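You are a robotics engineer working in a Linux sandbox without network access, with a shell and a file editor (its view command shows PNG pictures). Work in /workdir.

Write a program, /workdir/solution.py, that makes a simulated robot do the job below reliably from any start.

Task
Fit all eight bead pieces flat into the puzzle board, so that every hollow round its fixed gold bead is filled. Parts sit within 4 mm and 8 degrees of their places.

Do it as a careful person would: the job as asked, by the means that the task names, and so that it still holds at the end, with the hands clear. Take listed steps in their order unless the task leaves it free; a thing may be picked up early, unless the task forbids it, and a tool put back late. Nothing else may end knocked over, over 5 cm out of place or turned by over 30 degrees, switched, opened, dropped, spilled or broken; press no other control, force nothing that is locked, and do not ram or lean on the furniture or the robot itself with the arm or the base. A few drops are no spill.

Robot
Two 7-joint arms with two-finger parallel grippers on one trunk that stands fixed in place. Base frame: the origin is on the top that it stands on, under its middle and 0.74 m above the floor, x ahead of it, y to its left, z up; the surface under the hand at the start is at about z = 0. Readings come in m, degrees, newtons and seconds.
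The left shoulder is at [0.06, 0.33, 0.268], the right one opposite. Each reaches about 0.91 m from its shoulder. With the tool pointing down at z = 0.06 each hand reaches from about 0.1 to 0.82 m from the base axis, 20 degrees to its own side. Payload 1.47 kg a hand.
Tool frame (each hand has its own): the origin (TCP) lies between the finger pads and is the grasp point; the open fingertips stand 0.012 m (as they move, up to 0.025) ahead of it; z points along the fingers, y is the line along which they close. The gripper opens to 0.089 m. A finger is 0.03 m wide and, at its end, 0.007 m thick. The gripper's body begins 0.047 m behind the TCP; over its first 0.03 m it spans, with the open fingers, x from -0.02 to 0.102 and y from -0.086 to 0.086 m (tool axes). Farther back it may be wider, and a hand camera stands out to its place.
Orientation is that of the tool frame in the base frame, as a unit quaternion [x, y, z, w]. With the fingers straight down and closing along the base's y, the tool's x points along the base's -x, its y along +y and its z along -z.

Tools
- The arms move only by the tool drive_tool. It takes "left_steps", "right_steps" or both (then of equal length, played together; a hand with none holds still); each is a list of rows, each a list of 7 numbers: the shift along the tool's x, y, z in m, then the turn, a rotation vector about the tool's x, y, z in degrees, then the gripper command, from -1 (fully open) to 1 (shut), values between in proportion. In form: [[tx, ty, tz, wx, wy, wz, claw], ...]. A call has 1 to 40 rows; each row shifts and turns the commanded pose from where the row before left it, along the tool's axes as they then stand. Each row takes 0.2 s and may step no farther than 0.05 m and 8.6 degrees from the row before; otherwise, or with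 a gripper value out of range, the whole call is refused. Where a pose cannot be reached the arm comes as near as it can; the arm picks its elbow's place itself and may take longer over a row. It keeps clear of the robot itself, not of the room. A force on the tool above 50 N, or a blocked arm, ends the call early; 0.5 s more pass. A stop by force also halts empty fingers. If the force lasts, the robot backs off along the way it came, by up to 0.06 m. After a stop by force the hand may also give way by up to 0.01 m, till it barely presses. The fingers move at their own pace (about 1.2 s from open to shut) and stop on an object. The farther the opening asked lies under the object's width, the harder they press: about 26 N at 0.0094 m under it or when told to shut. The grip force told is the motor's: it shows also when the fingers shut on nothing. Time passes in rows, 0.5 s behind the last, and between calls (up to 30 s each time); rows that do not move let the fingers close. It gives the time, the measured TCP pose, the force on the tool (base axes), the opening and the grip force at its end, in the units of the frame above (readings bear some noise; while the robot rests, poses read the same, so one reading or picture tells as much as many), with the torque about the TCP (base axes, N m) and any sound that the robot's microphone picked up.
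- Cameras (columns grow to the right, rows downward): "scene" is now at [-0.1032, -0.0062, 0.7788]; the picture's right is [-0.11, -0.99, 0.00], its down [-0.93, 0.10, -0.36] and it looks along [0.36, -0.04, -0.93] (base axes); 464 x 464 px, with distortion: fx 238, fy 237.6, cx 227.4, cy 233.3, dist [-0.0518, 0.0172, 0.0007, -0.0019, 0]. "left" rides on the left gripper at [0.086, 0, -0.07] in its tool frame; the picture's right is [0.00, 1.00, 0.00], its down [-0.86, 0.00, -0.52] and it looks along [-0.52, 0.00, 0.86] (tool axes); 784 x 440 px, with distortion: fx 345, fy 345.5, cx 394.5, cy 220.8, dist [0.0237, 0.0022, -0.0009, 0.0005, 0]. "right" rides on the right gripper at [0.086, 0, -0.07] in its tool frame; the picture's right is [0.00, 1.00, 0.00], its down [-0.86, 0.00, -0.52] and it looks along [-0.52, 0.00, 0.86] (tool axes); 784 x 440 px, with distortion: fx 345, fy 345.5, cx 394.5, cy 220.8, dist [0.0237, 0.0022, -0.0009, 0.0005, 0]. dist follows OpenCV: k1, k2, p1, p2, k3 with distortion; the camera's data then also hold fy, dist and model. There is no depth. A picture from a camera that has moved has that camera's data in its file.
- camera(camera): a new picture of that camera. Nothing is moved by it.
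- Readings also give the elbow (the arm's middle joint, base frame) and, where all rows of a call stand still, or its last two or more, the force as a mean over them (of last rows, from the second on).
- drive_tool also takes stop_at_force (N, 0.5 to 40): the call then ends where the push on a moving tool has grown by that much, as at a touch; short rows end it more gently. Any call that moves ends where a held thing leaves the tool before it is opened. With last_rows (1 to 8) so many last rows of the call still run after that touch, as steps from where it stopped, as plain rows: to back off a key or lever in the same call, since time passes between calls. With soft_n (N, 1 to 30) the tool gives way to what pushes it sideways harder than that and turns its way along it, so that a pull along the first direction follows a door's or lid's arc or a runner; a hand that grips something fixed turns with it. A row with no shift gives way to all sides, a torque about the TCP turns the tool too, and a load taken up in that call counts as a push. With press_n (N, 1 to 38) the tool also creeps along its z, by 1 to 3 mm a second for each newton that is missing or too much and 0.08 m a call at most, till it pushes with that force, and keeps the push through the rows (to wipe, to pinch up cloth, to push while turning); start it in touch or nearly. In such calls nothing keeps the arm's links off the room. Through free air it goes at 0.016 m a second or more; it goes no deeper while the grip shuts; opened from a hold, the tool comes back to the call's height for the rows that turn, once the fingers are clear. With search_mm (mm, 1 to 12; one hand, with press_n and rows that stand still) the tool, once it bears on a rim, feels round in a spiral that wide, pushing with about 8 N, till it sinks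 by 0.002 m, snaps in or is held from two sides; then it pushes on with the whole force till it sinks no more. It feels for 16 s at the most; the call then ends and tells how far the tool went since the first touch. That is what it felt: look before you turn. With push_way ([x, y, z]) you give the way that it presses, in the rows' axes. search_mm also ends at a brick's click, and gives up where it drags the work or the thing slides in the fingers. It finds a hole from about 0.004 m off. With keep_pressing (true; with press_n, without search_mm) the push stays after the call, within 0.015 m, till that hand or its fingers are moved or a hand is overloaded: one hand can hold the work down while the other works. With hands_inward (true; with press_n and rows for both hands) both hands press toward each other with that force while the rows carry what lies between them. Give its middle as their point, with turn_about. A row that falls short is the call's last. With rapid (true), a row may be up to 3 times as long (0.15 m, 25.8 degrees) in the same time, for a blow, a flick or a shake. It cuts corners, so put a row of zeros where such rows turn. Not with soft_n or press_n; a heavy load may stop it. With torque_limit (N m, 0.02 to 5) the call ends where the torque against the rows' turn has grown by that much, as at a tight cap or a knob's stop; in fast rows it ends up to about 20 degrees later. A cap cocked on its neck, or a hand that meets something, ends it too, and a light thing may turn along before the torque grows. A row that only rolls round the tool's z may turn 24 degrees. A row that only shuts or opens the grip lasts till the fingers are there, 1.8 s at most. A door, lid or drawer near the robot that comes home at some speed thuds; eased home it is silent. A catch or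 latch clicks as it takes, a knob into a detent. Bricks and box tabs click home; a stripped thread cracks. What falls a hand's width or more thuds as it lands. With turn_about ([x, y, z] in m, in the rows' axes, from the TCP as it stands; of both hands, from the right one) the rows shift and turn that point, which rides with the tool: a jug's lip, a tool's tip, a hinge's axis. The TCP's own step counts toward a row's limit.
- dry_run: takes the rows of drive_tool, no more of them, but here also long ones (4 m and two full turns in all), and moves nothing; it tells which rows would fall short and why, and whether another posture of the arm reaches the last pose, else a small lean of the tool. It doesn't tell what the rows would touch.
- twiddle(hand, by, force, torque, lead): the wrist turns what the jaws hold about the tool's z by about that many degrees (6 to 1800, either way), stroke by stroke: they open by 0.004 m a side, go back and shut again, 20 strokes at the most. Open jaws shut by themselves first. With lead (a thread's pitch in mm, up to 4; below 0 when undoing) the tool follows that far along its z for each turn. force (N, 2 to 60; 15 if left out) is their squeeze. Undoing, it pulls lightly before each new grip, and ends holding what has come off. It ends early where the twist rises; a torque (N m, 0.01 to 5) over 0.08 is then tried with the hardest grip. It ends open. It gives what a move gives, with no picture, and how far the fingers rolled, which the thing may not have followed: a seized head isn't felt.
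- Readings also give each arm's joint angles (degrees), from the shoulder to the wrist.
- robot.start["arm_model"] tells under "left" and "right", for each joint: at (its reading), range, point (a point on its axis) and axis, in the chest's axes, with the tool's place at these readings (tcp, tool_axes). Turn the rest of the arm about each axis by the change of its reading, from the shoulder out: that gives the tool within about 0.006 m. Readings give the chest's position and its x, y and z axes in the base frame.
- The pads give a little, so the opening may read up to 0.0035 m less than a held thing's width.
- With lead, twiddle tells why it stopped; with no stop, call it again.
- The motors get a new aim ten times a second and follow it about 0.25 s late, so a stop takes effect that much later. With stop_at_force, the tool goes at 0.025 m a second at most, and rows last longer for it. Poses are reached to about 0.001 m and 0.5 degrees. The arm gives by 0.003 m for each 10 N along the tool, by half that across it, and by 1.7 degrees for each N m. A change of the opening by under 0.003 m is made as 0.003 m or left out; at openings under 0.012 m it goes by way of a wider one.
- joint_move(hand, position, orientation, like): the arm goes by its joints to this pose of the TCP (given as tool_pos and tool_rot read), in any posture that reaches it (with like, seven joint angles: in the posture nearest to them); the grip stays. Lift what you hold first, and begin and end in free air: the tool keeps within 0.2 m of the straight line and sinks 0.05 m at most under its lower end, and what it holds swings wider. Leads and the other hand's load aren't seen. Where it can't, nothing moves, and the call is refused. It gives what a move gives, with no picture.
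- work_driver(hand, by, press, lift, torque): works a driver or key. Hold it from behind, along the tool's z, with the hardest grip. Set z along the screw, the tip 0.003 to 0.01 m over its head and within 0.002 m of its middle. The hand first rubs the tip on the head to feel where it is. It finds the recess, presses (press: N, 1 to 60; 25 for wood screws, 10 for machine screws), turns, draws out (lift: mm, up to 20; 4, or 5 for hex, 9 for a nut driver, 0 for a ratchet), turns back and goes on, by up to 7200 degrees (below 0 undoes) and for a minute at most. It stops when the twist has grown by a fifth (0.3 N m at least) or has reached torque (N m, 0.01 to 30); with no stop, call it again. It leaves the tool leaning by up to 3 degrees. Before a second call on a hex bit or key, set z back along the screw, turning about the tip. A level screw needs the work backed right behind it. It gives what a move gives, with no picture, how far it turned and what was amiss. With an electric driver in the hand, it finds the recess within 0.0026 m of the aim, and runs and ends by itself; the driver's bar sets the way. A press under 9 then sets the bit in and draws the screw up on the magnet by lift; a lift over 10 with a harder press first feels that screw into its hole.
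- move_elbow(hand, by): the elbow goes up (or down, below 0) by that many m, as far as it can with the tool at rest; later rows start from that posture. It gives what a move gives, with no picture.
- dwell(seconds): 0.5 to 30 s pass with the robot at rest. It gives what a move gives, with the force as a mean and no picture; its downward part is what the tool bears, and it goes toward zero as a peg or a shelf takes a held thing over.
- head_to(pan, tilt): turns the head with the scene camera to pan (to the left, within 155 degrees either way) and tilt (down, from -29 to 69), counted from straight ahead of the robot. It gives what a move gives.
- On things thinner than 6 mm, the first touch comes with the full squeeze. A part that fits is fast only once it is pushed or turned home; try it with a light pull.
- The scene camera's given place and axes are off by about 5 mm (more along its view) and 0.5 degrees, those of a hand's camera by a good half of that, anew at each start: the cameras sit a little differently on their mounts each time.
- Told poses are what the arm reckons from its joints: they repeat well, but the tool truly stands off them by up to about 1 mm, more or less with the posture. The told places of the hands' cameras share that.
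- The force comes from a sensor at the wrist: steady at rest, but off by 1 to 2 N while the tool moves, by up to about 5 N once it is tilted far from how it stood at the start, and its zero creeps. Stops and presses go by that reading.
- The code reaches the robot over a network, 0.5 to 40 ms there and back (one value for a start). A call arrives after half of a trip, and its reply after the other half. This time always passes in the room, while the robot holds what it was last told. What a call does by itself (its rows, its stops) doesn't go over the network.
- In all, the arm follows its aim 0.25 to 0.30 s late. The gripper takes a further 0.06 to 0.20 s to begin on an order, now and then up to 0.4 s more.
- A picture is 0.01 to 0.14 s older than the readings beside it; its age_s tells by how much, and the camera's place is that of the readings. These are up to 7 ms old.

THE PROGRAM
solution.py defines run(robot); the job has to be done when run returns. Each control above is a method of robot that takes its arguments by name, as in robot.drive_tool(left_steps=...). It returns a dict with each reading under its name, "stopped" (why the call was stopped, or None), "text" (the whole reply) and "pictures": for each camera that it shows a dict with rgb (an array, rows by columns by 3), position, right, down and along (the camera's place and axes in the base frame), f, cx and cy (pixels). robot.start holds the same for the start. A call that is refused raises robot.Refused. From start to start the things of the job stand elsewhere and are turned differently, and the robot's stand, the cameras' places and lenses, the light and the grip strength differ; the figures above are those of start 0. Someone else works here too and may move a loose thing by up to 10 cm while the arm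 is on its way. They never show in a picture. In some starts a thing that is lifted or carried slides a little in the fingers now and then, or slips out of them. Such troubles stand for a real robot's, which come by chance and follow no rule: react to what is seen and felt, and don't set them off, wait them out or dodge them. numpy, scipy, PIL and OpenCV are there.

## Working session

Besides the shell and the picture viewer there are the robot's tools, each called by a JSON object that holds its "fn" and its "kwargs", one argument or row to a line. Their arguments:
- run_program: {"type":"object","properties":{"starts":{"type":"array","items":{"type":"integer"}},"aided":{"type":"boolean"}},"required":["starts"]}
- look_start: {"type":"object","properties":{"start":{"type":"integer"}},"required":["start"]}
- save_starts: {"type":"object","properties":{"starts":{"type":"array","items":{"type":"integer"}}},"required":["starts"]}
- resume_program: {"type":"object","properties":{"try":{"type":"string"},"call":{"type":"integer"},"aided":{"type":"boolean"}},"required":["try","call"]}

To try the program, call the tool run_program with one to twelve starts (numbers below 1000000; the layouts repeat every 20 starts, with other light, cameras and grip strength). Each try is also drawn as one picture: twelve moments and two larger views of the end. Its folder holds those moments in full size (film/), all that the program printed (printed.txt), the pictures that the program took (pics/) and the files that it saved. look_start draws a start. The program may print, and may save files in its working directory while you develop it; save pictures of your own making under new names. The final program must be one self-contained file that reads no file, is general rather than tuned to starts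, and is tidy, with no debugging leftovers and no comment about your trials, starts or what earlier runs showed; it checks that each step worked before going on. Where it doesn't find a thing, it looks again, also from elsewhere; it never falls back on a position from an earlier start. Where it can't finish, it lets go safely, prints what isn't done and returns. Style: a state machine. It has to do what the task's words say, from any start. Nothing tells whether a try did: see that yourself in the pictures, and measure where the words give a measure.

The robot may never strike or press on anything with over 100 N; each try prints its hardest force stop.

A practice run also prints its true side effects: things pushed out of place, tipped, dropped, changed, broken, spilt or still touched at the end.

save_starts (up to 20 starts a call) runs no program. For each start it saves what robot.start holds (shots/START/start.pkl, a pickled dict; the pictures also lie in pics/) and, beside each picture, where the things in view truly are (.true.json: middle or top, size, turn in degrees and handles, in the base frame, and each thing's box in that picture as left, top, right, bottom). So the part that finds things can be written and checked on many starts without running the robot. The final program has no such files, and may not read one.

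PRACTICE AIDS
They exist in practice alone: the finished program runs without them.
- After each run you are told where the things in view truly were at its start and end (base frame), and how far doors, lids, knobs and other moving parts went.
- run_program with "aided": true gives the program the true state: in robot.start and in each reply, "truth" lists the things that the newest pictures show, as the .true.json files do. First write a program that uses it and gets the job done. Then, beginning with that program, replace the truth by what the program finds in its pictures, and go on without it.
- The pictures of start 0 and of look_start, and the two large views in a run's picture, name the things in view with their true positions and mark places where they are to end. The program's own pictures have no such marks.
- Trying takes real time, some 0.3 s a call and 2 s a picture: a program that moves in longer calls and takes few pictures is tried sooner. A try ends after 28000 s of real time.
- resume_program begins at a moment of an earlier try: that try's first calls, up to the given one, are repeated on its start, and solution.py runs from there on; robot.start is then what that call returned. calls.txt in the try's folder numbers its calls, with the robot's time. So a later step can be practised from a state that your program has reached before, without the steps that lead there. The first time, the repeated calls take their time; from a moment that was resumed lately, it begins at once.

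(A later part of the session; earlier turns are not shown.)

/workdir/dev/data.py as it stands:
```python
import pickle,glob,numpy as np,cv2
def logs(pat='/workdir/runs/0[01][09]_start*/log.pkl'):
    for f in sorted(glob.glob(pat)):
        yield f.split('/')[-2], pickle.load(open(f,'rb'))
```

```bash
cd /workdir; cat dev/p7_job.py; cat dev/dbg.py
```

```text
# ---------------------------------------------------------------- the job

MOST_TRIES = 20             # spent on one piece, on the board or on one hand's camera
LOOKOUTS = (-55, -20, 30)   # where a hand stands to search the table: azimuths about its shoulder, outward
SWINGS = ((-75, 0, 75), (-50, 0, 50), (0, 50, 100), (0, -50, -100), (45, 90, 135), (-45, -90, -135))


class State(Enum):
    CHOOSE = auto()
    SURVEY = auto()
    CALIBRATE = auto()
    INSPECT = auto()
    APPROACH = auto()
    PICK = auto()
    CARRY = auto()
    INSERT = auto()
    CHECK = auto()
    PRESS = auto()
    SET_DOWN = auto()
    RECOVER = auto()
    FINISH = auto()


class Job:
    """The state machine. Each state is a method of the same name that returns the next state."""

    def __init__(self, robot):
        self.rig = Rig(robot)
        self.offsets = {}           # of each hand's camera from its told place, in the tool's axes
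        self.where = {}             # the board and the loose pieces, as last seen
        self.misses = []            # things, and the spots at which a close look did not find them
        self.gold = None            # the gold bead's hollow
        self.oriented = False       # whether the board's frame is known to have the gold bead there
        self.seats = {}             # in the board's frame
        self.order = list(SHAPES)
        self.seated = set()
        self.board_in_doubt = True
        self.tries = Counter()      # by thing or hand
        self.presses = Counter()    # by piece
        self.worn = Counter()       # how often each look was used, and each move failed
        self.errand = None          # the look or move under way

    def run(self):
        state = State.CHOOSE
        while state is not None:
            state = getattr(self, state.name.lower())()

    # ------------------------------------------------------------ what is known

    @property
    def board(self):
        return self.where.get(BOARD)

    def seat(self, name, spin=0):
        return self.board @ self.seats[name] @ flat(0, 0, 0, spin)

    def loose(self):
        return [name for name in self.order if name in self.where]

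    def missing(self):
        return [name for name in (BOARD, *self.order)
                if name not in self.where and name not in self.seated and self.tries[name] < MOST_TRIES]

    def hands(self):
        return [hand for hand in HANDS if hand in self.offsets or self.tries[hand] < MOST_TRIES]

    def on_board(self, name):
        beads = self.board.inverse() @ self.where[name] @ beads_of(name)
        return np.abs(beads[:, :2]).max(axis=1).min() < BOARD_HALF

    def nearly_seated(self, name):
        seat = self.seat(name)
        pose = aligned(name, self.where[name], seat)
        return np.linalg.norm((pose @ beads_of(name) - seat @ beads_of(name))[:, :2], axis=1).max() < 0.008

    def beads(self, but=None):
        """The middles of all the beads whose places are known, but for those of one piece."""
        poses = {**{name: self.where[name] for name in self.loose()}, **{name: self.seat(name) for name in self.seated}}
        gold = self.board @ np.r_[cell_xy(self.gold), SEAT] if self.gold else NO_BEADS
        return np.vstack([gold] + [pose @ beads_of(name) for name, pose in poses.items() if name != but])

    def lose(self, name):
        self.misses.append((name, self.where.pop(name)))

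    # ------------------------------------------------------------ looking

    def look(self, hand):
        tool = self.rig.tool(hand)
        return View(self.rig.picture(hand), tool.axes @ self.offsets.get(hand, np.zeros(3)), tool, self.rig.gap(hand))

    def wide_views(self):
        """The table as the head sees it with the arms parked, and then as the hands see it from high up."""
        self.rig.park_both()
        yield View(self.rig.picture("scene"))
        for hand, azimuth in itertools.product(HANDS, LOOKOUTS):
            spot = Pose(origin=shoulder(hand) + turn("z", SIDE[hand] * azimuth) @ (0.38, 0, 0))
            look = cheapest([Look(hand, None, spot, (0,), height=0.28)], self.rig.parking)
            if look and self.rig.start(look):
                yield self.look(hand)

    def see_board(self, view, hiding):
        """Bring the board's pose up to date; False if it does not show, or has moved and hides its gold bead."""
        found = fit(view, BOARD, self.board, LYING, hiding)
        if found.support < LIKELY:
            elsewhere = find_board(view, around(self.board, 0.13), LYING, hiding)
            found = elsewhere if elsewhere.support > LIKELY else found
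        if found.support < FAINT:
            return False
        pose = found.pose.levelled().at_height(0)
        if not self.oriented or pose.apart(self.board) > 0.01 or pose.angle_to(self.board) > 10:
            self.gold = self.gold or find_gold(view, pose)
            turns = [pose @ flat(0, 0, 0, 90 * quarters) for quarters in range(4)]
            pose = next((turned for turned in turns if self.gold and find_gold(view, turned) == self.gold), None)
        self.oriented = pose is not None
        if self.oriented:
            self.where[BOARD] = pose
        return self.oriented

    def see_hold(self, view):
        """Measure how the piece sits in the fingers; False if it does not show there."""
        move = self.errand
        tool = self.rig.tool(move.hand)
        guess = tool @ move.grasp.tool.inverse()
        found = fit(view, move.name, guess, HELD)
        if found.support < LIKELY:
            found = best_fit(view, move.name, scattered(guess, 0.008, 30, 8), FREE)
        if found.support < LIKELY or not self.rig.holds(move.hand):
            return False
        piece = found.pose if found.pose.tilt > 4 else found.pose.levelled()
        move.grasp = Grasp(piece.inverse() @ tool, self.rig.gap(move.hand), move.grasp.flaw)
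        return True

    def see_goal(self, view):
        """Bring the held piece's goal in the board up to date; False if the board does not show."""
        move = self.errand
        held = self.rig.tool(move.hand) @ move.grasp.tool.inverse()
        if not self.see_board(view, np.vstack([self.beads(), held @ beads_of(move.name)])):
            self.board_in_doubt = True
            return False
        move.goal = self.seat(move.name, move.spin)
        return True

    def see_on_board(self, view, name):
        """Find out whether a piece is in its seat, elsewhere on or near the board, or not there."""
        self.seated.discard(name)
        self.where.pop(name, None)
        if shows_seated(view, name, self.seat(name), self.beads()):
            self.seated.add(name)
        else:
            pose = find_piece(view, name, around(self.board, 0.11), self.beads())
            self.where.update({name: pose} if pose else {})

    # ------------------------------------------------------------ planning

    def effort(self, hand):
        return 0.3 if self.rig.parking[hand] else 0.0

    def unworn(self, errands, wear):
        """These errands with a surcharge for earlier uses, in a list."""
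        return [replace(errand, cost=errand.cost + wear * self.worn[errand.key]) for errand in errands]

    def plan_look(self, name, spot):
        looks = [Look(hand, name, spot, (roll,), self.effort(hand) + abs(roll) / 300)
                 for hand in self.hands() for roll in range(-120, 121, 30)]
        return cheapest(self.unworn(looks, 0.7), self.rig.parking)

    def opening_for(self, name, source, grasp):
        """The widest opening with which the fingers have room to come down round a piece, or None."""
        tool, beads = source @ grasp.tool, self.beads(but=name)
        if tool.axes[2, 2] > -0.7 or abs(tool.axes[2, 1]) > 0.45:
            return None
        return next((grasp.width + play for play in GRIP_PLAYS
                     if held_off(tool, grasp.width, grasp.width + play + 0.002, beads, self.board) < 0.002), None)

    def drop(self, move):
        """How far above its goal the piece will be when the fingers can go no deeper."""
        return release_drop(move.grasp, move.goal, self.beads(but=move.name), self.board)

    def plan_transfer(self, name, source, goals, worst_flaw):
        """The best move of a piece to one of these goals, each of them a pose with its spin; or None."""
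        moves = []
        for grasp in grasps_of(name):
            opening = self.opening_for(name, source, grasp) if grasp.flaw < worst_flaw else None
            for goal, spin in goals if opening else ():
                cramped = opening < grasp.width + GRIP_PLAYS[0]
                move = Move(None, name, grasp, opening, source, goal, grasp.flaw + cramped, spin)
                drop = self.drop(move)
                cost = move.cost + 250 * drop + 4 * abs((source @ grasp.tool).axes[2, 1])
                if drop < HIGHEST_DROP:
                    moves += [replace(move, hand=hand, cost=cost + self.effort(hand)) for hand in self.hands()]
        return cheapest(self.unworn([move for move in moves if self.worn[move.key] < 2], 2), self.rig.parking)

    def plan_move(self, name):
        """A move into the board or, where that has no good grasp, to a place on the table from which it has."""
        source, beads = self.where[name], self.beads(but=name)
        seats = [(self.seat(name, spin), spin) for spin in symmetries(name)]
        blocked = np.linalg.norm(((self.seat(name) @ beads_of(name))[:, None] - beads)[..., :2], axis=2).min() < 0.016
        spots = [[spot @ flat(0, 0, 0, yaw) for yaw in (0, 90, 180, 270)] for spot in free_spots(beads, self.board, source)]
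        for worst_flaw in () if blocked else (GOOD_GRASP, np.inf):
            move = self.plan_transfer(name, source, seats, worst_flaw)
            for turns in spots if move is None else ():
                goals = [(goal, None) for goal in turns if self.plan_transfer(name, goal, seats, worst_flaw)]
                move = move or self.plan_transfer(name, source, goals, np.inf)
                if move:
                    break
            if move:
                return move
        if self.on_board(name):
            return self.plan_transfer(name, source, [(goal, None) for turns in spots for goal in turns], np.inf)
        return None

    def can_finish(self, move):
        """Whether a move can be made with the other arm left where it is."""
        return rate(move, [self.rig.parking[other(move.hand)]]) < np.inf and self.drop(move) < HIGHEST_DROP

    def begin(self, errand, state):
        self.errand = errand
        if errand.hand not in self.offsets:
            return State.CALIBRATE
        self.tries[errand.name] += 1
        return state

    def give_up_move(self, wear):
        self.worn[self.errand.key] += wear
        return State.CHOOSE

    # ------------------------------------------------------------ states

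    def choose(self):
        """Decide what to do next. Both hands are empty here."""
        if self.board is None:
            return State.SURVEY if BOARD in self.missing() else State.FINISH
        if self.board_in_doubt:
            look = self.plan_look(BOARD, self.board) if self.tries[BOARD] < MOST_TRIES else None
            return self.begin(look, State.INSPECT) if look else State.FINISH
        if self.missing():
            return State.SURVEY
        for name in sorted(self.loose(), key=lambda name: not self.on_board(name)):
            if self.tries[name] < MOST_TRIES:
                if self.nearly_seated(name) and self.presses[name] < 2:
                    highest = max(self.where[name] @ beads_of(name), key=lambda bead: bead[2])
                    look = self.plan_look(name, Pose(origin=highest))
                    if look:
                        return self.begin(look, State.PRESS)
                move = self.plan_move(name)
                if move:
                    return self.begin(move, State.APPROACH)
        return State.FINISH

    def survey(self):
        """Search the table for all that is missing, from one place after another till it plainly shows."""
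        wanted, best = self.missing(), {}
        for view in self.wide_views():
            for name in wanted:
                for score, pose in search(view, name, TABLE, WALL_TOP if name == BOARD else RADIUS, 3):
                    behind_arm = pose.origin[0] < 0.12 and abs(pose.origin[1]) > 0.36
                    doubts = behind_arm + sum(thing == name and pose.apart(spot) < 0.03 for thing, spot in self.misses)
                    best[name] = max(best.get(name, (0.0, None)), (score * 0.6 ** doubts, pose), key=lambda hint: hint[0])
            if all(best[name][0] > (0.5 if name == BOARD else 0.75) for name in wanted):
                break
        for name in wanted:
            score, pose = best[name]
            self.tries[name] += 1 if score > 0.1 else MOST_TRIES // 3
            if score > 0.1:
                self.where[name] = pose.at_height(0) if name == BOARD else pose
        if BOARD in wanted:
            self.oriented, self.board_in_doubt = False, True
        return State.CHOOSE

    def calibrate(self):
        """Find how far a hand's camera sits off its told place, from how a thing seems to move as the wrist rolls."""
        hand = self.errand.hand
        self.tries[hand] += 1
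        names = [BOARD] + [name for name in self.loose() if not self.on_board(name)]
        looks = [Look(hand, name, self.where[name], rolls, 0.3 * rank + (name != BOARD))
                 for name in names for rank, rolls in enumerate(SWINGS)]
        look = cheapest(self.unworn(looks, 0.7), self.rig.parking)
        if look is None:
            self.tries[hand] = MOST_TRIES
            return State.CHOOSE
        self.worn[look.key] += 1
        if not self.rig.start(look):
            return State.CHOOSE
        slopes, places, corners = [], [], around(look.spot, 0.13)
        for tool in look.route():
            self.rig.drive(hand, tool)
            view = self.look(hand)
            found = find_board(view, corners, LEVEL) if look.name == BOARD else find_lying(view, look.name, corners)
            if found.support < LIKELY:
                self.lose(look.name)
                return State.CHOOSE
            slopes.append(np.c_[np.eye(3, 2), -self.rig.tool(hand).axes])
            places.append(found.pose.origin - look.spot.origin)
        slopes, places = np.vstack(slopes), np.concatenate(places)
        solution = np.linalg.lstsq(slopes, places, rcond=None)[0]
        if np.abs(slopes @ solution - places).max() < 0.002 and np.linalg.norm(solution[2:]) < 0.025:
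            self.offsets[hand] = solution[2:]
        return State.CHOOSE

    def inspect(self):
        """Look the board over: where it lies, how the pieces go into it and which of them are there."""
        look = self.errand
        self.worn[look.key] += 1
        if not self.rig.start(look):
            return State.CHOOSE
        view = self.look(look.hand)
        if not self.see_board(view, self.beads() if self.oriented else NO_BEADS):
            self.lose(BOARD)
            return State.CHOOSE
        if self.board.apart(look.spot) > 0.03:
            return State.CHOOSE
        if not self.seats:
            self.seats = solve_tiling(set(itertools.product(range(CELLS), repeat=2)) - {self.gold}, list(SHAPES))
            if not self.seats:
                self.gold, self.oriented = None, False
                return State.CHOOSE
            self.order = best_order(self.seats, np.r_[cell_xy(self.gold), SEAT])
        were_seated = [name for name in self.order if name in self.seated]
        for name in self.order:
            if name not in were_seated and (name not in self.where or self.on_board(name)):
                self.see_on_board(view, name)
        if not any(self.on_board(name) for name in self.loose()):
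            for name in were_seated:
                self.see_on_board(view, name)
        self.board_in_doubt = False
        return State.CHOOSE

    def approach(self):
        """Go above the piece, and see that it and its neighbours lie so that the move will work."""
        move = self.errand
        if not self.rig.start(move):
            return self.give_up_move(1)
        view, corners = self.look(move.hand), around(move.source, 0.13)
        for name in self.loose():
            if name != move.name:
                self.where[name] = find_on_table(view, name, corners) or self.where[name]
        pose = find_piece(view, move.name, corners, self.beads(but=move.name))
        if pose is None:
            self.board_in_doubt = self.on_board(move.name)
            self.lose(move.name)
            return State.CHOOSE
        pose = self.where[move.name] = aligned(move.name, pose, move.source)
        if pose.apart(move.source) > 0.03 or pose.angle_to(move.source) > 25:
            return State.CHOOSE
        move.source, move.opening = pose, self.opening_for(move.name, pose, move.grasp)
        if not move.opening or not self.can_finish(move):
            return State.CHOOSE
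        if not self.rig.reaches(move.hand, move.route(), move.opening):
            return self.give_up_move(2)
        return State.PICK

    def pick(self):
        """Look once more from close by, come down round the piece, grip it and lift it."""
        move, rig, hand = self.errand, self.rig, self.errand.hand
        if not rig.drive(hand, move.lifted(move.source)):
            return self.give_up_move(1)
        slack = LYING if move.source.origin[2] < RADIUS + 0.002 else HELD
        found = fit(self.look(hand), move.name, move.source, slack, self.beads(but=move.name))
        if found.support < LIKELY:
            return self.give_up_move(1)
        move.source = self.where[move.name] = found.pose
        rig.drive(hand, move.lifted(move.source))
        rig.grip(hand, move.opening)
        if rig.lower(hand, move.source @ move.grasp.tool, 0.004, 6) > 0.003:
            rig.withdraw(hand, move.opening)
            self.board_in_doubt = True
            return self.give_up_move(1)
        rig.grip(hand, 0)
        if abs(rig.gap(hand) - move.grasp.width) > 0.004:
            rig.withdraw(hand, max(move.opening, rig.gap(hand) + RELEASE_PLAY))
            return self.give_up_move(1)
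        del self.where[move.name]
        return State.CARRY if rig.drive(hand, move.lifted(move.source), step=0.02) else State.RECOVER

    def carry(self):
        """Bring the piece above its goal, following any sliding in the fingers and any shift of the board."""
        move, rig, hand = self.errand, self.rig, self.errand.hand
        for leg in range(6):
            view = self.look(hand)
            if not self.see_hold(view) or (leg and move.spin is not None and not self.see_goal(view)):
                break
            over, tool = move.lifted(move.goal), rig.tool(hand)
            if leg and over.apart(tool) < 0.003 and over.angle_to(tool) < 5:
                return State.SET_DOWN if move.spin is None else State.INSERT
            if not self.can_finish(replace(move, source=tool @ move.grasp.tool.inverse())) or not rig.drive(hand, over):
                break
        return State.RECOVER

    def insert(self):
        """Lower the piece to just above its seat, aim once more, lower it till it touches and let go."""
        move, rig, hand = self.errand, self.rig, self.errand.hand
        hover = max(self.drop(move) + 0.006, 0.013)
        if rig.lower(hand, (move.goal @ move.grasp.tool).moved(hover * UP), 0.005, 6) > 0.004:
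            return State.RECOVER
        view = self.look(hand)
        if not self.see_hold(view) or not self.see_goal(view):
            return State.RECOVER
        home, drop = move.goal @ move.grasp.tool, self.drop(move)
        if home.apart(rig.tool(hand)) > 0.004 or home.angle_to(rig.tool(hand)) > 8:
            self.tries[move.name] += 1
            risen = rig.rise(hand, move.lifted(move.goal).origin[2])
            return State.CARRY if risen and self.tries[move.name] < MOST_TRIES else State.RECOVER
        rig.drive(hand, home.at_height(rig.tool(hand).origin[2]))
        height = rig.lower(hand, home.moved(-0.003 * UP), 0.001, 3) - 0.003
        if height > max(drop + 0.004, 0.009):
            return State.RECOVER
        rig.withdraw(hand, move.grasp.width + RELEASE_PLAY, 0.085)
        self.where[move.name] = move.goal
        return State.CHECK

    def check(self):
        """See that the piece went home. After the last one, the whole board is looked over."""
        name, view = self.errand.name, self.look(self.errand.hand)
        if self.see_board(view, self.beads()) and shows_seated(view, name, self.seat(name), self.beads(but=name)):
            self.seated.add(name)
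            del self.where[name]
        self.board_in_doubt = name not in self.seated or len(self.seated) == len(SHAPES)
        return State.CHOOSE

    def press(self):
        """Push a piece that hangs just above its seat home, with shut fingers on its highest bead."""
        look, rig = self.errand, self.rig
        self.presses[look.name] += 1
        self.board_in_doubt = True
        if rig.start(look):
            rig.grip(look.hand, 0)
            home = Pose(rig.tool(look.hand).axes, (*look.spot.origin[:2], SEAT + RADIUS + tip_lead(0) - 0.003))
            if rig.drive(look.hand, home.moved((look.spot.origin[2] - SEAT + 0.015) * UP)):
                rig.lower(look.hand, home, 0.001, 8)
            rig.rise(look.hand, APPROACH_HEIGHT)
            rig.grip(look.hand, FULL_GAP)
        return State.CHOOSE

    def set_down(self):
        """Lower the piece till it touches the table and let go."""
        move, rig, hand = self.errand, self.rig, self.errand.hand
        rig.lower(hand, rig.tool(hand).at_height((move.goal @ move.grasp.tool).origin[2] - 0.003), 0.002, 3)
        self.where[move.name] = (rig.tool(hand) @ move.grasp.tool.inverse()).at_height(RADIUS)
        rig.withdraw(hand, rig.gap(hand) + GRIP_PLAYS[0])
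        self.worn = Counter({key: count for key, count in self.worn.items() if key[0] != move.name})
        return State.CHOOSE

    def recover(self):
        """After a move went wrong, put the piece aside if it is still held; otherwise see where it fell."""
        move, rig, hand = self.errand, self.rig, self.errand.hand
        self.board_in_doubt |= rig.tool(hand).apart(self.board) < 0.16
        rig.grip(hand, 0)
        if rig.holds(hand):
            held = rig.tool(hand) @ move.grasp.tool.inverse()
            asides = [replace(move, source=held, goal=Pose(turn("z", yaw) @ held.axes, spot.origin),
                              spin=None, cost=spot.apart(held) + abs(yaw) / 300)
                      for spot in free_spots(self.beads(), self.board, held) for yaw in range(-135, 136, 45)]
            move = self.errand = cheapest(asides, rig.parking, ()) or replace(move, goal=move.source, spin=None)
            over = move.lifted(move.goal).moved(0.02 * UP)
            if rig.rise(hand, over.origin[2]):
                rig.drive(hand, over)
            rig.grip(hand, 0)
            if rig.holds(hand):
                return State.SET_DOWN
        rig.rise(hand, APPROACH_HEIGHT)
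        rig.grip(hand, FULL_GAP)
        self.board_in_doubt |= rig.tool(hand).apart(self.board) < 0.16
        pose = find_piece(self.look(hand), move.name, around(rig.tool(hand), 0.15), self.beads())
        self.where.update({move.name: pose} if pose else {})
        return State.CHOOSE

    def finish(self):
        """Take the hands clear and tell how it stands."""
        self.rig.park_both()
        left = [name for name in SHAPES if name not in self.seated]
        if left:
            print("Not done: these pieces are not seen seated in the board:", ", ".join(left))
        elif self.board_in_doubt:
            print("All eight pieces were put in, but the board could not be looked over at the end.")
        else:
            print("Done: all eight pieces are seated in the board.")


def run(robot):
    Job(robot).run()


# ================================================================ DEV ONLY
import pickle as _pk, time as _time, traceback as _tb
LOG=[]
def _p(p): return None if p is None else '(%.4f %.4f %.4f y%.1f t%.1f%s)'%(*p.origin,p.yaw,p.tilt,' FLIP' if p.axes[2,2]<0 else '')
def _pose_of(n,t):
    c=np.array(SHAPES[n],float); off=np.r_[(c.mean(0)-(c.max(0)+c.min(0))/2)*PITCH,0]
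    return flat(*t['centre'],t['yaw'])@Pose(origin=off)
class DevJob(Job):
    hook=None
    def run(self):
        rig=self.rig; job=self; self.state=None
        def picture(cam):
            r=rig.robot.camera(camera=cam); p=r['pictures'][cam]; e=job.errand
            q=dict(p); q['rgb']=cv2.imencode('.png',np.ascontiguousarray(p['rgb']))[1]
            LOG.append(dict(cam=cam,tag=job.state.name,pic=q,reading={k:v for k,v in rig.reading.items() if k not in('pictures','text','truth')},truth=r.get('truth'),
                name=e and e.name,offsets=dict(job.offsets),where={k:(v.axes,v.origin) for k,v in job.where.items()},seated=set(job.seated),gold=job.gold,
                move=(e.grasp.tool.axes,e.grasp.tool.origin,e.goal.axes,e.goal.origin) if isinstance(e,Move) else None))
            return p
        rig.picture=picture
        call=rig.call
        def logged(control,**a):
            try: rig.reading=control(**a)
            except rig.robot.Refused as x: print('    REFUSED',str(x)[:200]); return False
            s=rig.reading['stopped']
            if s and 'stop_at_force' not in a: print('    STOPPED',s,[rig.gap(h) for h in HANDS])
            return not s
        rig.call=logged
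        state=State.CHOOSE; line=''
        while state is not None:
            self.state=state; t=_time.process_time(); before=self.errand
            if self.hook: self.hook(state)
            nxt=getattr(self,state.name.lower())(); t=_time.process_time()-t; e=self.errand
            if state==State.CHOOSE:
                if line: print(line)
                line='%5.0fs #%d %s'%(rig.reading['time_s'],len(LOG),nxt.name)
                if t>1.5: line+='[cpu %.1f]'%t
                if nxt not in(State.SURVEY,State.FINISH):
                    line+=' %s %s p%s'%(e.hand[0],e.name,e.parking)
                    if isinstance(e,Move): line+=' w%.0f f%.1f %s'%(e.grasp.width*1e3,e.grasp.flaw,'' if e.spin is not None else 'RELOC'+_p(e.goal))
                    else: line+=' %s'%(e.rolls,)
            else:
                if t>2.5: line+='[cpu %.1f]'%t
                if state==State.CALIBRATE: line+=' '+str(np.round(self.offsets.get(e.hand,np.zeros(0))*1e3,1))
                if state==State.SURVEY: line+=' missing '+str(self.missing())
                if state==State.INSPECT: line+=' board %s seated %d loose-on %s missing %s'%(_p(self.board),len(self.seated),self.board and [(n,_p(self.where[n])) for n in self.loose() if self.on_board(n)],self.missing())
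                if state==State.APPROACH and nxt==State.CHOOSE or state==State.RECOVER: line+=' '+str(_p(self.where.get(e.name)))
                if state==State.CHECK: line+=' ok' if e.name in self.seated else ' NOT SEATED'
                if nxt not in(None,State.CHOOSE): line+=' '+(nxt.name if nxt in(State.RECOVER,State.SET_DOWN) else nxt.name[:2].lower())
            state=nxt
        print(line,'end %.0fs'%rig.reading['time_s'])
def run(robot):
    try: DevJob(robot).run()
    except Exception: print(_tb.format_exc())
    _pk.dump(LOG,open('log.pkl','wb'))
```

```bash
cd /workdir; cat dev/lib.py dev/k2.py dev/dl.py; cat dev/v9.py; ls runs shots; ls runs/012_start100 runs/012_start100/film; cat runs/012_start100/printed.txt | cut -c1-220
```

```text
"""dev helper: loads the parts into one namespace, and gives truth poses"""
import sys,os,pickle,glob,json,time
sys.path.insert(0,'/workdir/dev')
for part in ('p1_head','p2_kin','p3_puzzle','p4_plan','p5_vision','p6_rig','p7_job'):
    if os.path.exists(f'/workdir/dev/{part}.py'): exec(compile(open(f'/workdir/dev/{part}.py').read(),part,'exec'))
np.set_printoptions(precision=4, suppress=True, linewidth=170)
from data import logs
NAMES=list(SHAPES)
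def pose_of(n,t):
    c=np.array(SHAPES[n],float); off=np.r_[(c.mean(0)-(c.max(0)+c.min(0))/2)*PITCH,0]
    return flat(*t['centre'],t['yaw'])@Pose(origin=off)
def truth_of(l):
    T=l['truth']; P=[t for t in T if t['name'].startswith('bead')]; B=[t for t in T if 'board' in t['name']]
    return (flat(*B[0]['centre'][:2],0,B[0]['yaw']) if B else None), ({n:pose_of(n,t) for n,t in zip(NAMES,P)} if len(P)==8 else None)
def tool_of(l):
    h=l['cam']; r=l['reading']; return Pose(Rotation.from_quat(r[h+'_tool_rot']).as_matrix(), r[h+'_tool_pos'])
from lib import *
def layout(s):
    T=[]
    for f in glob.glob(f'/workdir/runs/01[012]_start1{s:02d}/log.pkl'):
        for l in pickle.load(open(f,'rb')):
            B,P=truth_of(l)
            if B and P: return B,P
    f=glob.glob(f'/workdir/shots/{s}/**/*scene.true.json',recursive=True)[0]; return truth_of(dict(truth=json.load(open(f))['things']))
if __name__=='__main__':
  LAY={}
  for s in range(20):
    B,P=layout(s); LAY[s]=(B,P)
    print(s,'board',B.origin[:2],[(n,np.round(p.origin[:2],3).tolist(),round(float(min(p.apart(Pose(origin=shoulder(h))) for h in HANDS)),3),round(float(p.apart(Pose())),3),round(p.origin[2],3)) for n,p in P.items() if min(p.apart(Pose(origin=shoulder(h))) for h in HANDS)<0.25 or p.apart(Pose())<0.17 or p.origin[2]>0.012] if P else None)
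from v3 import *
def load(run):
    L=pickle.load(open(glob.glob(f'/workdir/runs/{run}*/log.pkl')[0],'rb'))
    for l in L:
        l['pic']=dict(l['pic']); l['pic']['rgb']=cv2.imdecode(l['pic']['rgb'],1); l['where']={k:Pose(*v) for k,v in l['where'].items()}
    return L
def vw(l):
    return View(l['pic']) if l['cam']=='scene' else view_of(l,l['offsets'].get(l['cam'],np.zeros(3)))
def tile(ims,n=2,f=0.5,out='/workdir/viz/a.png'):
    ims=[cv2.resize(i,None,fx=f,fy=f,interpolation=cv2.INTER_AREA) for i in ims]; h=max(i.shape[0] for i in ims); w=max(i.shape[1] for i in ims)
    ims=[np.pad(i,((0,h-i.shape[0]),(0,w-i.shape[1]),(0,0))) for i in ims]
    while len(ims)%n: ims.append(np.zeros_like(ims[0]))
    cv2.imwrite(out,np.vstack([np.hstack(ims[i:i+n]) for i in range(0,len(ims),n)])[...,::-1])
from v3 import *
# colour shares on true poses, and empty seats
seats=solve_tiling({(x,y) for x in range(6) for y in range(6)}-{(2,4)},NAMES); gold=np.r_[cell_xy((2,4)),SEAT]
def calib(L):
    E={}
    for l in L:
        if l['tag'] not in('high','low'): continue
        B,P=truth_of(l); n=l['name']
        if not P: continue
        f=find_lying(view_of(l),n,around(P[n],0.13))
        if f.support<SURE: print('   NOT FOUND',n,l['tag'],f.support); continue
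        E.setdefault(l['cam'],[]).append(tool_of(l).axes.T@(f.pose.origin-P[n].origin))
    return {h:-np.median(e,axis=0) for h,e in E.items()}
R={}
for run,L in logs():
    if len(L)<10: continue
    C=calib(L); placed=[]; print(run,{h:np.round(c*1e3,1) for h,c in C.items()})
    for l in L:
        if l['tag'] not in('done','over','near','high','low','lifted'): continue
        B,P=truth_of(l); n=l['name']
        if not P or B is None: continue
        v=view_of(l,C[l['cam']])
        others=B@np.vstack([gold]+[seats[m]@beads_of(m) for m in placed])
        R.setdefault(n,[]).append(np.nanmin(colour_shares(v,n,P[n]@beads_of(n),others)))
        if l['tag']=='done':
            placed.append(n); Bf=fit(v,BOARD,B,LYING,others).pose
            g=np.nan_to_num(colour_shares(v,'gold',Bf@np.c_[cell_xy(list(itertools.product(range(6),repeat=2))),np.full(36,SEAT)],NO_BEADS))
            R.setdefault('gold',[]).append(g[16]); R.setdefault('notgold',[]).append(np.delete(g,16).max())
            for m in NAMES:
                oth=Bf@np.vstack([gold]+[seats[k]@beads_of(k) for k in placed if k!=m])
                if m not in placed: R.setdefault('empty '+m,[]).append(fit(v,m,Bf@seats[m],SEATED,oth).support)
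                elif m==n: R.setdefault('seated',[]).append(shows_seated(v,m,Bf@seats[m],oth)*1.0)
for k,a in R.items(): print(k,len(a),np.round(np.percentile(a,[0,2,10,50,90,100]),2))
runs:
002_start8
003_start8
004_start8
005_start8
006_start8
007_start0
007_start14
008_start0
008_start14
009_start8
010_start101
010_start104
010_start106
010_start107
010_start109
010_start116
010_start118
010_start119
011_start108
011_start118
012_start100
012_start102
012_start103
012_start105
012_start107
012_start110
012_start111
012_start112
012_start113
012_start114

shots:
0
1
10
11
12
13
14
15
16
17
18
19
2
3
4
5
6
7
8
9
runs/012_start100:
calls.txt
film
film.png
log.pkl
pics
printed.txt
solution.py

runs/012_start100/film:
00_0s.png
01_26s.png
02_45s.png
03_70s.png
04_92s.png
05_126s.png
06_148s.png
07_189s.png
08_288s.png
09_413s.png
10_494s.png
11_617s.png
    STOPPED stopped (left hand): the force on the tool passed its limit at 50 N (the readings are from after the stop); the commanded pose is now the measured one [0.0888, 0.0888]
    0s #0 SURVEY[cpu 15.2] missing []
   40s #5 CALIBRATE l board p145 (90,) [-0.4 -0.4 -5.8]
   54s #8 INSPECT l board p145 (90,) board (0.1359 -0.1741 0.0000 y22.3 t0.0) seated 0 loose-on [] missing []
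   63s #9 CALIBRATE[cpu 3.2] r black p145 w40 f0.0 RELOC(0.3400 0.0600 0.0100 y-0.0 t0.0) [ 3.1  1.5 -7.9]
   80s #12 APPROACH[cpu 3.1] r black p145 w40 f0.0 RELOC(0.3400 0.0600 0.0100 y-0.0 t0.0) pi ca SET_DOWN
  114s #16 APPROACH l black p110 w41 f0.0  pi ca in ch ok
  144s #22 APPROACH l blue p110 w61 f0.5  pi ca in ch ok
  171s #28 APPROACH l purple p110 w34 f1.0  pi ca in ch ok
  198s #34 APPROACH[cpu 26.7] r red p30 w61 f5.7 RELOC(0.3400 -0.0400 0.0100 y-0.0 t0.0)[cpu 2.6] pi ca SET_DOWN
  258s #38 APPROACH[cpu 25.8] l red p145 w61 f0.5  pi ca in ch ok
  314s #44 APPROACH[cpu 31.2] l orange p145 w61 f4.3  (0.3808 0.3293 0.0100 y165.2 t0.0)
  348s #45 APPROACH[cpu 32.5] l orange p145 w61 f4.3  (0.3807 0.3292 0.0100 y165.2 t0.0)
  379s #46 APPROACH[cpu 35.2] l orange p145 w40 f6.3  (0.3807 0.3287 0.0100 y165.3 t0.0)
  413s #47 APPROACH[cpu 36.0] l orange p145 w20 f8.4  pi ca in ch ok
  467s #53 APPROACH[cpu 24.9] l green p110 w40 f0.5  pi ca in ch ok
    STOPPED stopped (left hand): the force on the tool passed its limit at 65 N (the readings are from after the stop); the commanded pose is now the measured one [0.0888, 0.0888]
  525s #59 APPROACH[cpu 25.8] l white p145 w61 f1.0  pi ca in ch ok
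Not done: these pieces are not seen seated in the board: pink
  580s #65 FINISH[cpu 29.6] end 617s
```

```bash
cd /workdir; for s in 102 103 110 114; do echo == $s; cat runs/012_start$s/printed.txt | cut -c1-200; done; cat shots/0/pics/*scene*.true.json | head -c 3000
```

```text
== 102
    0s #0 SURVEY[cpu 3.8] missing []
    5s #1 CALIBRATE l board p30 (0,) [-3.3  0.8 -1.4]
   20s #4 INSPECT l board p70 (0,) board (0.1910 -0.1270 0.0000 y62.5 t0.0) seated 0 loose-on [] missing []
   22s #5 APPROACH l black p70 w40 f0.0  pi ca in ch ok
   49s #11 APPROACH l blue p145 w61 f0.5  (0.1684 -0.2912 0.0100 y-122.5 t0.0)
   59s #12 APPROACH[cpu 2.7] l blue p145 w61 f3.2 RELOC(0.3600 -0.0400 0.0100 y-0.0 t0.0) (0.1687 -0.2925 0.0102 y-122.3 t0.0)
    REFUSED it found no way there; nothing moved
    REFUSED it found no way there; nothing moved
    REFUSED it found no way there; nothing moved
    REFUSED it found no way there; nothing moved
   68s #13 APPROACH[cpu 3.9] l blue p145 w20 f7.4 RELOC(0.3600 -0.0400 0.0100 y-0.0 t0.0) (0.1687 -0.2925 0.0102 y-122.3 t0.0)
    REFUSED it found no way there; nothing moved
    REFUSED it found no way there; nothing moved
    REFUSED it found no way there; nothing moved
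    REFUSED it found no way there; nothing moved
   78s #13 APPROACH[cpu 4.7] l blue p145 w20 f7.4 RELOC(0.3600 -0.0400 0.0100 y-0.0 t0.0) (0.1687 -0.2925 0.0102 y-122.3 t0.0)
   86s #13 APPROACH[cpu 19.5] l blue p145 w61 f3.2  (0.1688 -0.2916 0.0101 y-122.3 t0.0)
  108s #14 APPROACH[cpu 3.6] l blue p145 w61 f5.1 RELOC(0.3600 -0.0400 0.0100 y180.0 t0.0) (0.1696 -0.2904 0.0101 y-122.3 t0.0)
    REFUSED it found no way there; nothing moved
    REFUSED it found no way there; nothing moved
    REFUSED it found no way there; nothing moved
    REFUSED it found no way there; nothing moved
  119s #15 APPROACH[cpu 18.7] l blue p145 w20 f7.4  (0.1696 -0.2904 0.0101 y-122.3 t0.0)
    REFUSED it found no way there; nothing moved
    REFUSED it found no way there; nothing moved
    REFUSED it found no way there; nothing moved
    REFUSED it found no way there; nothing moved
  153s #15 APPROACH[cpu 19.4] l blue p145 w20 f7.4  (0.1696 -0.2904 0.0101 y-122.3 t0.0)
  175s #15 APPROACH[cpu 36.0] l purple p145 w40 f0.5  pi ca in ch ok
  230s #22 CALIBRATE[cpu 37.3] r pink p30 w40 f0.5  [-3.9 -0.8  1.8]
  275s #25 APPROACH[cpu 36.9] r pink p30 w40 f0.5  pi ca in ch ok
  328s #31 APPROACH[cpu 41.6] l red p110 w20 f0.0  pi ca in ch ok
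  387s #37 APPROACH[cpu 41.9] l orange p110 w34 f1.0  pi ca in ch ok
  445s #43 APPROACH[cpu 37.4] l green p110 w40 f0.5  pi ca in ch ok
  498s #49 APPROACH[cpu 38.9] l white p110 w49 f1.0  pi ca in ch ok
Not done: these pieces are not seen seated in the board: blue
  551s #55 FINISH[cpu 37.7] end 588s
== 103
    0s #0 SURVEY[cpu 3.4] missing []
    5s #1 CALIBRATE l board p30 (0,) [ 2.7 -2.3 -5.6]
   17s #4 INSPECT l board p30 (0,) board (0.2236 0.0573 0.0000 y16.9 t0.0) seated 0 loose-on [] missing []
   19s #5 APPROACH l black p30 w40 f0.0  pi ca in ch ok
   44s #11 APPROACH l blue p145 w34 f1.0 [cpu 3.5] pi ca in ch ok
   78s #17 CALIBRATE r purple p30 w41 f0.5  [-0.1  2.9  3. ]
   95s #20 APPROACH r purple p30 w41 f0.5  pi ca in ch ok
  119s #27 APPROACH r pink p30 w40 f0.5  pi ca in ch ok
  148s #33 APPROACH r red p30 w61 f0.5  pi ca in ca in ca in ch ok
  183s #47 APPROACH l orange p30 w34 f1.0  pi ca in ch ok
  212s #53 APPROACH r green p110 w40 f0.5  pi ca in ch ok
  242s #59 APPROACH l white p30 w49 f1.0  pi ca in ch ok
  272s #65 INSPECT l board p30 (-30,)[cpu 6.4] board (0.2226 0.0573 0.0000 y16.9 t0.0) seated 7 loose-on [('black', '(0.2491 0.1024 0.0277 y16.2 t1.7)')] missing []
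  275s #66 PRESS l black p30 (0,)
  294s #66 INSPECT l board p30 (30,) board (0.2241 0.0573 0.0000 y16.8 t0.0) seated 8 loose-on [] missing []
Done: all eight pieces are seated in the board.
  296s #67 FINISH end 300s
== 110
    0s #0 SURVEY[cpu 17.7] missing []
   34s #6 CALIBRATE r board p30 (0,) [ 3.6  2.4 -6.4]
   45s #9 INSPECT r board p30 (0,) board (0.2764 -0.0249 0.0000 y1.6 t0.0) seated 0 loose-on [] missing []
   47s #10 APPROACH r black p30 w40 f0.0  pi ca in ch ok
   74s #16 APPROACH[cpu 4.9] r purple p30 w40 f0.5  pi ca in ch ok
  107s #22 APPROACH[cpu 3.6] r pink p30 w40 f0.5  pi ca in ch ok
  138s #28 CALIBRATE[cpu 3.1] l red p70 w20 f0.0  [-3.6 -2.5  0. ]
  153s #31 APPROACH[cpu 3.4] l red p70 w20 f0.0  pi ca in ch ok
  187s #37 APPROACH[cpu 4.0] l orange p70 w20 f0.0  pi ca in ch ok
  215s #43 APPROACH[cpu 2.9] l green p70 w40 f0.5  pi ca in ch ok
  241s #49 APPROACH[cpu 4.7] r white p145 w49 f1.0  pi ca in ch ok
Not done: these pieces are not seen seated in the board: blue
  276s #55 FINISH[cpu 4.9] end 287s
== 114
    0s #0 SURVEY[cpu 5.3] missing []
   10s #2 CALIBRATE l board p30 (0,) [ 0.3  2.9 -0.4]
   21s #5 INSPECT l board p30 (0,) board (0.2388 -0.0676 0.0000 y79.0 t0.0) seated 0 loose-on [] missing []
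   23s #6 APPROACH l black p30 w40 f0.0  pi ca in ch ok
   52s #12 APPROACH l blue p30 w40 f0.5  pi ca in ch ok
   78s #18 APPROACH[cpu 14.1] l purple p30 w49 f6.1 RELOC(0.2600 0.1400 0.0100 y-0.0 t0.0)[cpu 3.3] pi ca SET_DOWN
  124s #22 APPROACH l purple p30 w41 f0.5  pi ca in ch ok
  151s #28 APPROACH[cpu 54.1] l red p30 w61 f0.5  pi ca in ch ok
    STOPPED stopped (right hand): the force on the tool passed its limit at 50 N (the readings are from after the stop); the commanded pose is now the measured one [0.0887, 0.0887]
    STOPPED stopped (right hand): the force on the tool passed its limit at 50 N (the readings are from after the stop); the commanded pose is now the measured one [0.0887, 0.0887]
    STOPPED stopped (right hand): the force on the tool passed its limit at 50 N (the readings are from after the stop); the commanded pose is now the measured one [0.0887, 0.0887]
    STOPPED stopped (right hand): the force on the tool passed its limit at 50 N (the readings are from after the stop); the commanded pose is now the measured one [0.0887, 0.0887]
  208s #34 APPROACH[cpu 56.9] l orange p110 w20 f4.3 RELOC(0.3800 -0.0400 0.0100 y-0.0 t0.0) (0.1580 -0.2460 0.0100 y84.0 t0.0)
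    STOPPED stopped (right hand): the arm was blocked; the commanded pose is now the measured one [0.0887, 0.0887]
    STOPPED stopped (right hand): the force on the tool passed its limit at 72 N (the readings are from after the stop); the commanded pose is now the measured one [0.0887, 0.0887]
    STOPPED stopped (right hand): the force on the tool passed its limit at 50 N (the readings are from after the stop); the commanded pose is now the measured one [0.0887, 0.0887]
    STOPPED stopped (right hand): the force on the tool passed its limit at 50 N (the readings are from after the stop); the commanded pose is now the measured one [0.0887, 0.0887]
  254s #34 APPROACH[cpu 54.5] l orange p110 w20 f4.3 RELOC(0.3800 -0.0400 0.0100 y-0.0 t0.0) (0.1580 -0.2460 0.0100 y84.0 t0.0)
    STOPPED stopped (right hand): the arm was blocked (hand on something outside); the commanded pose is now the measured one [0.0887, 0.0887]
    STOPPED stopped (right hand): the arm was blocked; the commanded pose is now the measured one [0.0887, 0.0887]
    STOPPED stopped (right hand): the force on the tool passed its limit at 54 N (the readings are from after the stop); the commanded pose is now the measured one [0.0887, 0.0887]
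    STOPPED stopped (right hand): the force on the tool passed its limit at 50 N (the readings are from after the stop); the commanded pose is now the measured one [0.0887, 0.0887]
  295s #34 APPROACH[cpu 56.3] l orange p145 w61 f4.3 RELOC(0.3800 -0.0400 0.0100 y-0.0 t0.0) (0.1580 -0.2460 0.0100 y84.0 t0.0)
    STOPPED stopped (right hand): the arm was blocked; the commanded pose is now the measured one [0.0887, 0.0887]
    STOPPED stopped (right hand): the arm was blocked; the commanded pose is now the measured one [0.0887, 0.0887]
    STOPPED stopped (right hand): the force on the tool passed its limit at 50 N (the readings are from after the stop); the commanded pose is now the measured one [0.0887, 0.0887]
    STOPPED stopped (right hand): the force on the tool passed its limit at 50 N (the readings are from after the stop); the commanded pose is now the measured one [0.0887, 0.0887]
  335s #34 APPROACH[cpu 60.9] l orange p145 w61 f4.3 RELOC(0.3800 -0.0400 0.0100 y-0.0 t0.0) (0.1580 -0.2460 0.0100 y84.0 t0.0)
    STOPPED stopped (right hand): the arm was blocked; the commanded pose is now the measured one [0.0887, 0.0887]
    STOPPED stopped (right hand): the force on the tool passed its limit at 50 N (the readings are from after the stop); the commanded pose is now the measured one [0.0887, 0.0887]
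    STOPPED stopped (right hand): the force on the tool passed its limit at 50 N (the readings are from after the stop); the commanded pose is now the measured one [0.0887, 0.0887]
    STOPPED stopped (right hand): the arm was blocked; the commanded pose is now the measured one [0.0887, 0.0887]
  374s #34 APPROACH[cpu 53.4] l orange p145 w40 f4.1 RELOC(0.3800 -0.0400 0.0100 y-0.0 t0.0) (0.1580 -0.2460 0.0100 y84.0 t0.0)
    STOPPED stopped (right hand): the arm was blocked; the commanded pose is now the measured one [0.0887, 0.0887]
    STOPPED stopped (right hand): the force on the tool passed its limit at 50 N (the readings are from after the stop); the commanded pose is now the measured one [0.0887, 0.0887]
    STOPPED stopped (right hand): the force on the tool passed its limit at 50 N (the readings are from after the stop); the commanded pose is now the measured one [0.0887, 0.0887]
    STOPPED stopped (right hand): the force on the tool passed its limit at 50 N (the readings are from after the stop); the commanded pose is now the measured one [0.0887, 0.0887]
  413s #34 APPROACH[cpu 55.0] l orange p110 w40 f6.3 RELOC(0.3800 -0.0400 0.0100 y-0.0 t0.0) (0.1580 -0.2460 0.0100 y84.0 t0.0)
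    STOPPED stopped (right hand): the force on the tool passed its limit at 51 N (the readings are from after the stop); the commanded pose is now the measured one [0.0887, 0.0887]
    STOPPED stopped (right hand): the force on the tool passed its limit at 50 N (the readings are from after the stop); the commanded pose is now the measured one [0.0887, 0.0887]
    STOPPED stopped (right hand): the force on the tool passed its limit at 50 N (the readings are from after the stop); the commanded pose is now the measured one [0.0887, 0.0887]
    STOPPED stopped (right hand): the force on the tool passed its limit at 50 N (the readings are from after the stop); the commanded pose is now the measured one [0.0887, 0.0887]
  454s #34 APPROACH[cpu 53.7] l orange p110 w61 f4.3 RELOC(0.3800 -0.0400 0.0100 y180.0 t0.0) (0.1580 -0.2460 0.0100 y84.0 t0.0)
    STOPPED stopped (right hand): the force on the tool passed its limit at 50 N (the readings are from after the stop); the commanded pose is now the measured one [0.0887, 0.0887]
    STOPPED stopped (right hand): the force on the tool passed its limit at 50 N (the readings are from after the stop); the commanded pose is now the measured one [0.0887, 0.0887]
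    STOPPED stopped (right hand): the force on the tool passed its limit at 50 N (the readings are from after the stop); the commanded pose is now the measured one [0.0887, 0.0887]
    STOPPED stopped (right hand): the force on the tool passed its limit at 50 N (the readings are from after the stop); the commanded pose is now the measured one [0.0887, 0.0887]
  494s #34 APPROACH[cpu 52.9] l orange p110 w61 f4.3 RELOC(0.3800 -0.0400 0.0100 y180.0 t0.0) (0.1580 -0.2460 0.0100 y84.0 t0.0)
    STOPPED stopped (right hand): the force on the tool passed its limit at 55 N (the readings are from after the stop); the commanded pose is now the measured one [0.0887, 0.0887]
    STOPPED stopped (right hand): the force on the tool passed its limit at 50 N (the readings are from after the stop); the commanded pose is now the measured one [0.0887, 0.0887]
    STOPPED stopped (right hand): the arm was blocked; the commanded pose is now the measured one [0.0887, 0.0887]
    STOPPED stopped (right hand): the arm was blocked; the commanded pose is now the measured one [0.0887, 0.0887]
  534s #34 APPROACH[cpu 57.0] l orange p145 w20 f4.3 RELOC(0.3800 -0.0400 0.0100 y90.0 t0.0) (0.1580 -0.2460 0.0100 y84.0 t0.0)
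    STOPPED stopped (right hand): the arm was blocked; the commanded pose is now the measured one [0.0887, 0.0887]
    STOPPED stopped (right hand): the force on the tool passed its limit at 50 N (the readings are from after the stop); the commanded pose is now the measured one [0.0887, 0.0887]
    STOPPED stopped (right hand): the arm was blocked; the commanded pose is now the measured one [0.0887, 0.0887]
    STOPPED stopped (right hand): the arm was blocked; the commanded pose is now the measured one [0.0887, 0.0887]
  573s #34 APPROACH[cpu 50.5] l orange p145 w20 f4.3 RELOC(0.3800 -0.0400 0.0100 y90.0 t0.0) (0.1580 -0.2460 0.0100 y84.0 t0.0)
  612s #34 CALIBRATE[cpu 50.8] r orange p30 w61 f6.1 RELOC(0.3800 -0.0400 0.0100 y90.0 t0.0) [2.1 1.4 1.9]
  652s #37 APPROACH[cpu 49.3] r orange p30 w61 f6.1 RELOC(0.3800 -0.0400 0.0100 y90.0 t0.0) (0.1565 -0.2459 0.0101 y85.3 t0.0)
  684s #38 APPROACH[cpu 51.6] r orange p30 w61 f6.2 RELOC(0.3800 -0.0400 0.0100 y90.0 t0.0) (0.1567 -0.2461 0.0100 y85.3 t0.0)
  715s #39 APPROACH[cpu 49.0] l orange p145 w40 f6.3 RELOC(0.3800 -0.0400 0.0100 y90.0 t0.0) pi ca SET_DOWN
  776s #43 APPROACH[cpu 46.3] l orange p145 w20 f0.0  pi ca in ch ok
  828s #49 APPROACH[cpu 50.2] l green p145 w40 f0.5  pi ca in ch ok
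  884s #55 APPROACH[cpu 48.8] l white p110 w49 f1.0  pi ca in ch ok
    STOPPED stopped (right hand): the force on the tool passed its limit at 91 N (the readings are from after the stop); the commanded pose is now the measured one [0.0887, 0.0887]
    STOPPED stopped (right hand): the force on the tool passed its limit at 65 N (the readings are from after the stop); the commanded pose is now the measured one [0.0887, 0.0887]
    STOPPED stopped (right hand): the force on the tool passed its limit at 61 N (the readings are from after the stop); the commanded pose is now the measured one [0.0887, 0.0892]
    STOPPED stopped (right hand): the force on the tool passed its limit at 57 N (the readings are from after the stop); the commanded pose is now the measured one [0.0887, 0.0887]
Not done: these pieces are not seen seated in the board: pink
  943s #61 FINISH[cpu 48.5] end 981s
{"time_s": 0.0, "things": [{"name": "puzzle board", "centre": [0.135, -0.174, 0.015], "size": [0.143, 0.143, 0.03], "yaw": -157.0, "tilt": 0, "foot_top_z": [0.0, 0.03], "box": [239, 217, 298, 272]}, {"name": "bead puzzle piece", "centre": [0.245, -0.416, 0.01], "size": [0.061, 0.061, 0.02], "yaw": -2.0, "tilt": 0, "foot_top_z": [0.0, 0.02], "box": [319, 202, 338, 217]}, {"name": "bead puzzle piece", "centre": [0.386, 0.332, 0.01], "size": [0.061, 0.041, 0.02], "yaw": 166.0, "tilt": 0, "foot_top_z": [0.0, 0.02], "box": [115, 186, 130, 202]}, {"name": "bead puzzle piece", "centre": [0.323, -0.132, 0.01], "size": [0.061, 0.061, 0.02], "yaw": -47.0, "tilt": 0, "foot_top_z": [0.0, 0.02], "box": [241, 190, 256, 207]}, {"name": "bead puzzle piece", "centre": [0.197, 0.021, 0.01], "size": [0.061, 0.061, 0.02], "yaw": 33.0, "tilt": 0, "foot_top_z": [0.0, 0.02], "box": [201, 222, 214, 244]}, {"name": "bead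 puzzle piece", "centre": [0.409, 0.012, 0.01], "size": [0.061, 0.061, 0.02], "yaw": -97.0, "tilt": 0, "foot_top_z": [0.0, 0.02], "box": [200, 173, 216, 188]}, {"name": "bead puzzle piece", "centre": [0.349, -0.267, 0.01], "size": [0.041, 0.041, 0.02], "yaw": 5.0, "tilt": 0, "foot_top_z": [0.0, 0.02], "box": [278, 183, 289, 194]}, {"name": "bead puzzle piece", "centre": [0.171, -0.355, 0.01], "size": [0.061, 0.041, 0.02], "yaw": -84.0, "tilt": 0, "foot_top_z": [0.0, 0.02], "box": [308, 224, 327, 235]}, {"name": "bead puzzle piece", "centre": [0.195, 0.261, 0.01], "size": [0.041, 0.041, 0.02], "yaw": -148.0, "tilt": 0, "foot_top_z": [0.0, 0.02], "box": [133, 233, 147, 247]}, {"name": "stock box", "centre": [0.645, 0.436, 0.075], "size": [0.12, 0.085, 0.05], "yaw": -92.0, "tilt": 0, "foot_top_z": [0.05, 0.1], "box": [72, 116, 113, 144]}, {"name": "stock box", "centre": [0.645, 0.44, 0.025], "size": [0.12, 0.085, 0.05], "yaw": -85.0, "tilt": 0, "foot_top_z": [0.0, 0.05], "box": [80, 131, 117, 154]}]}
```

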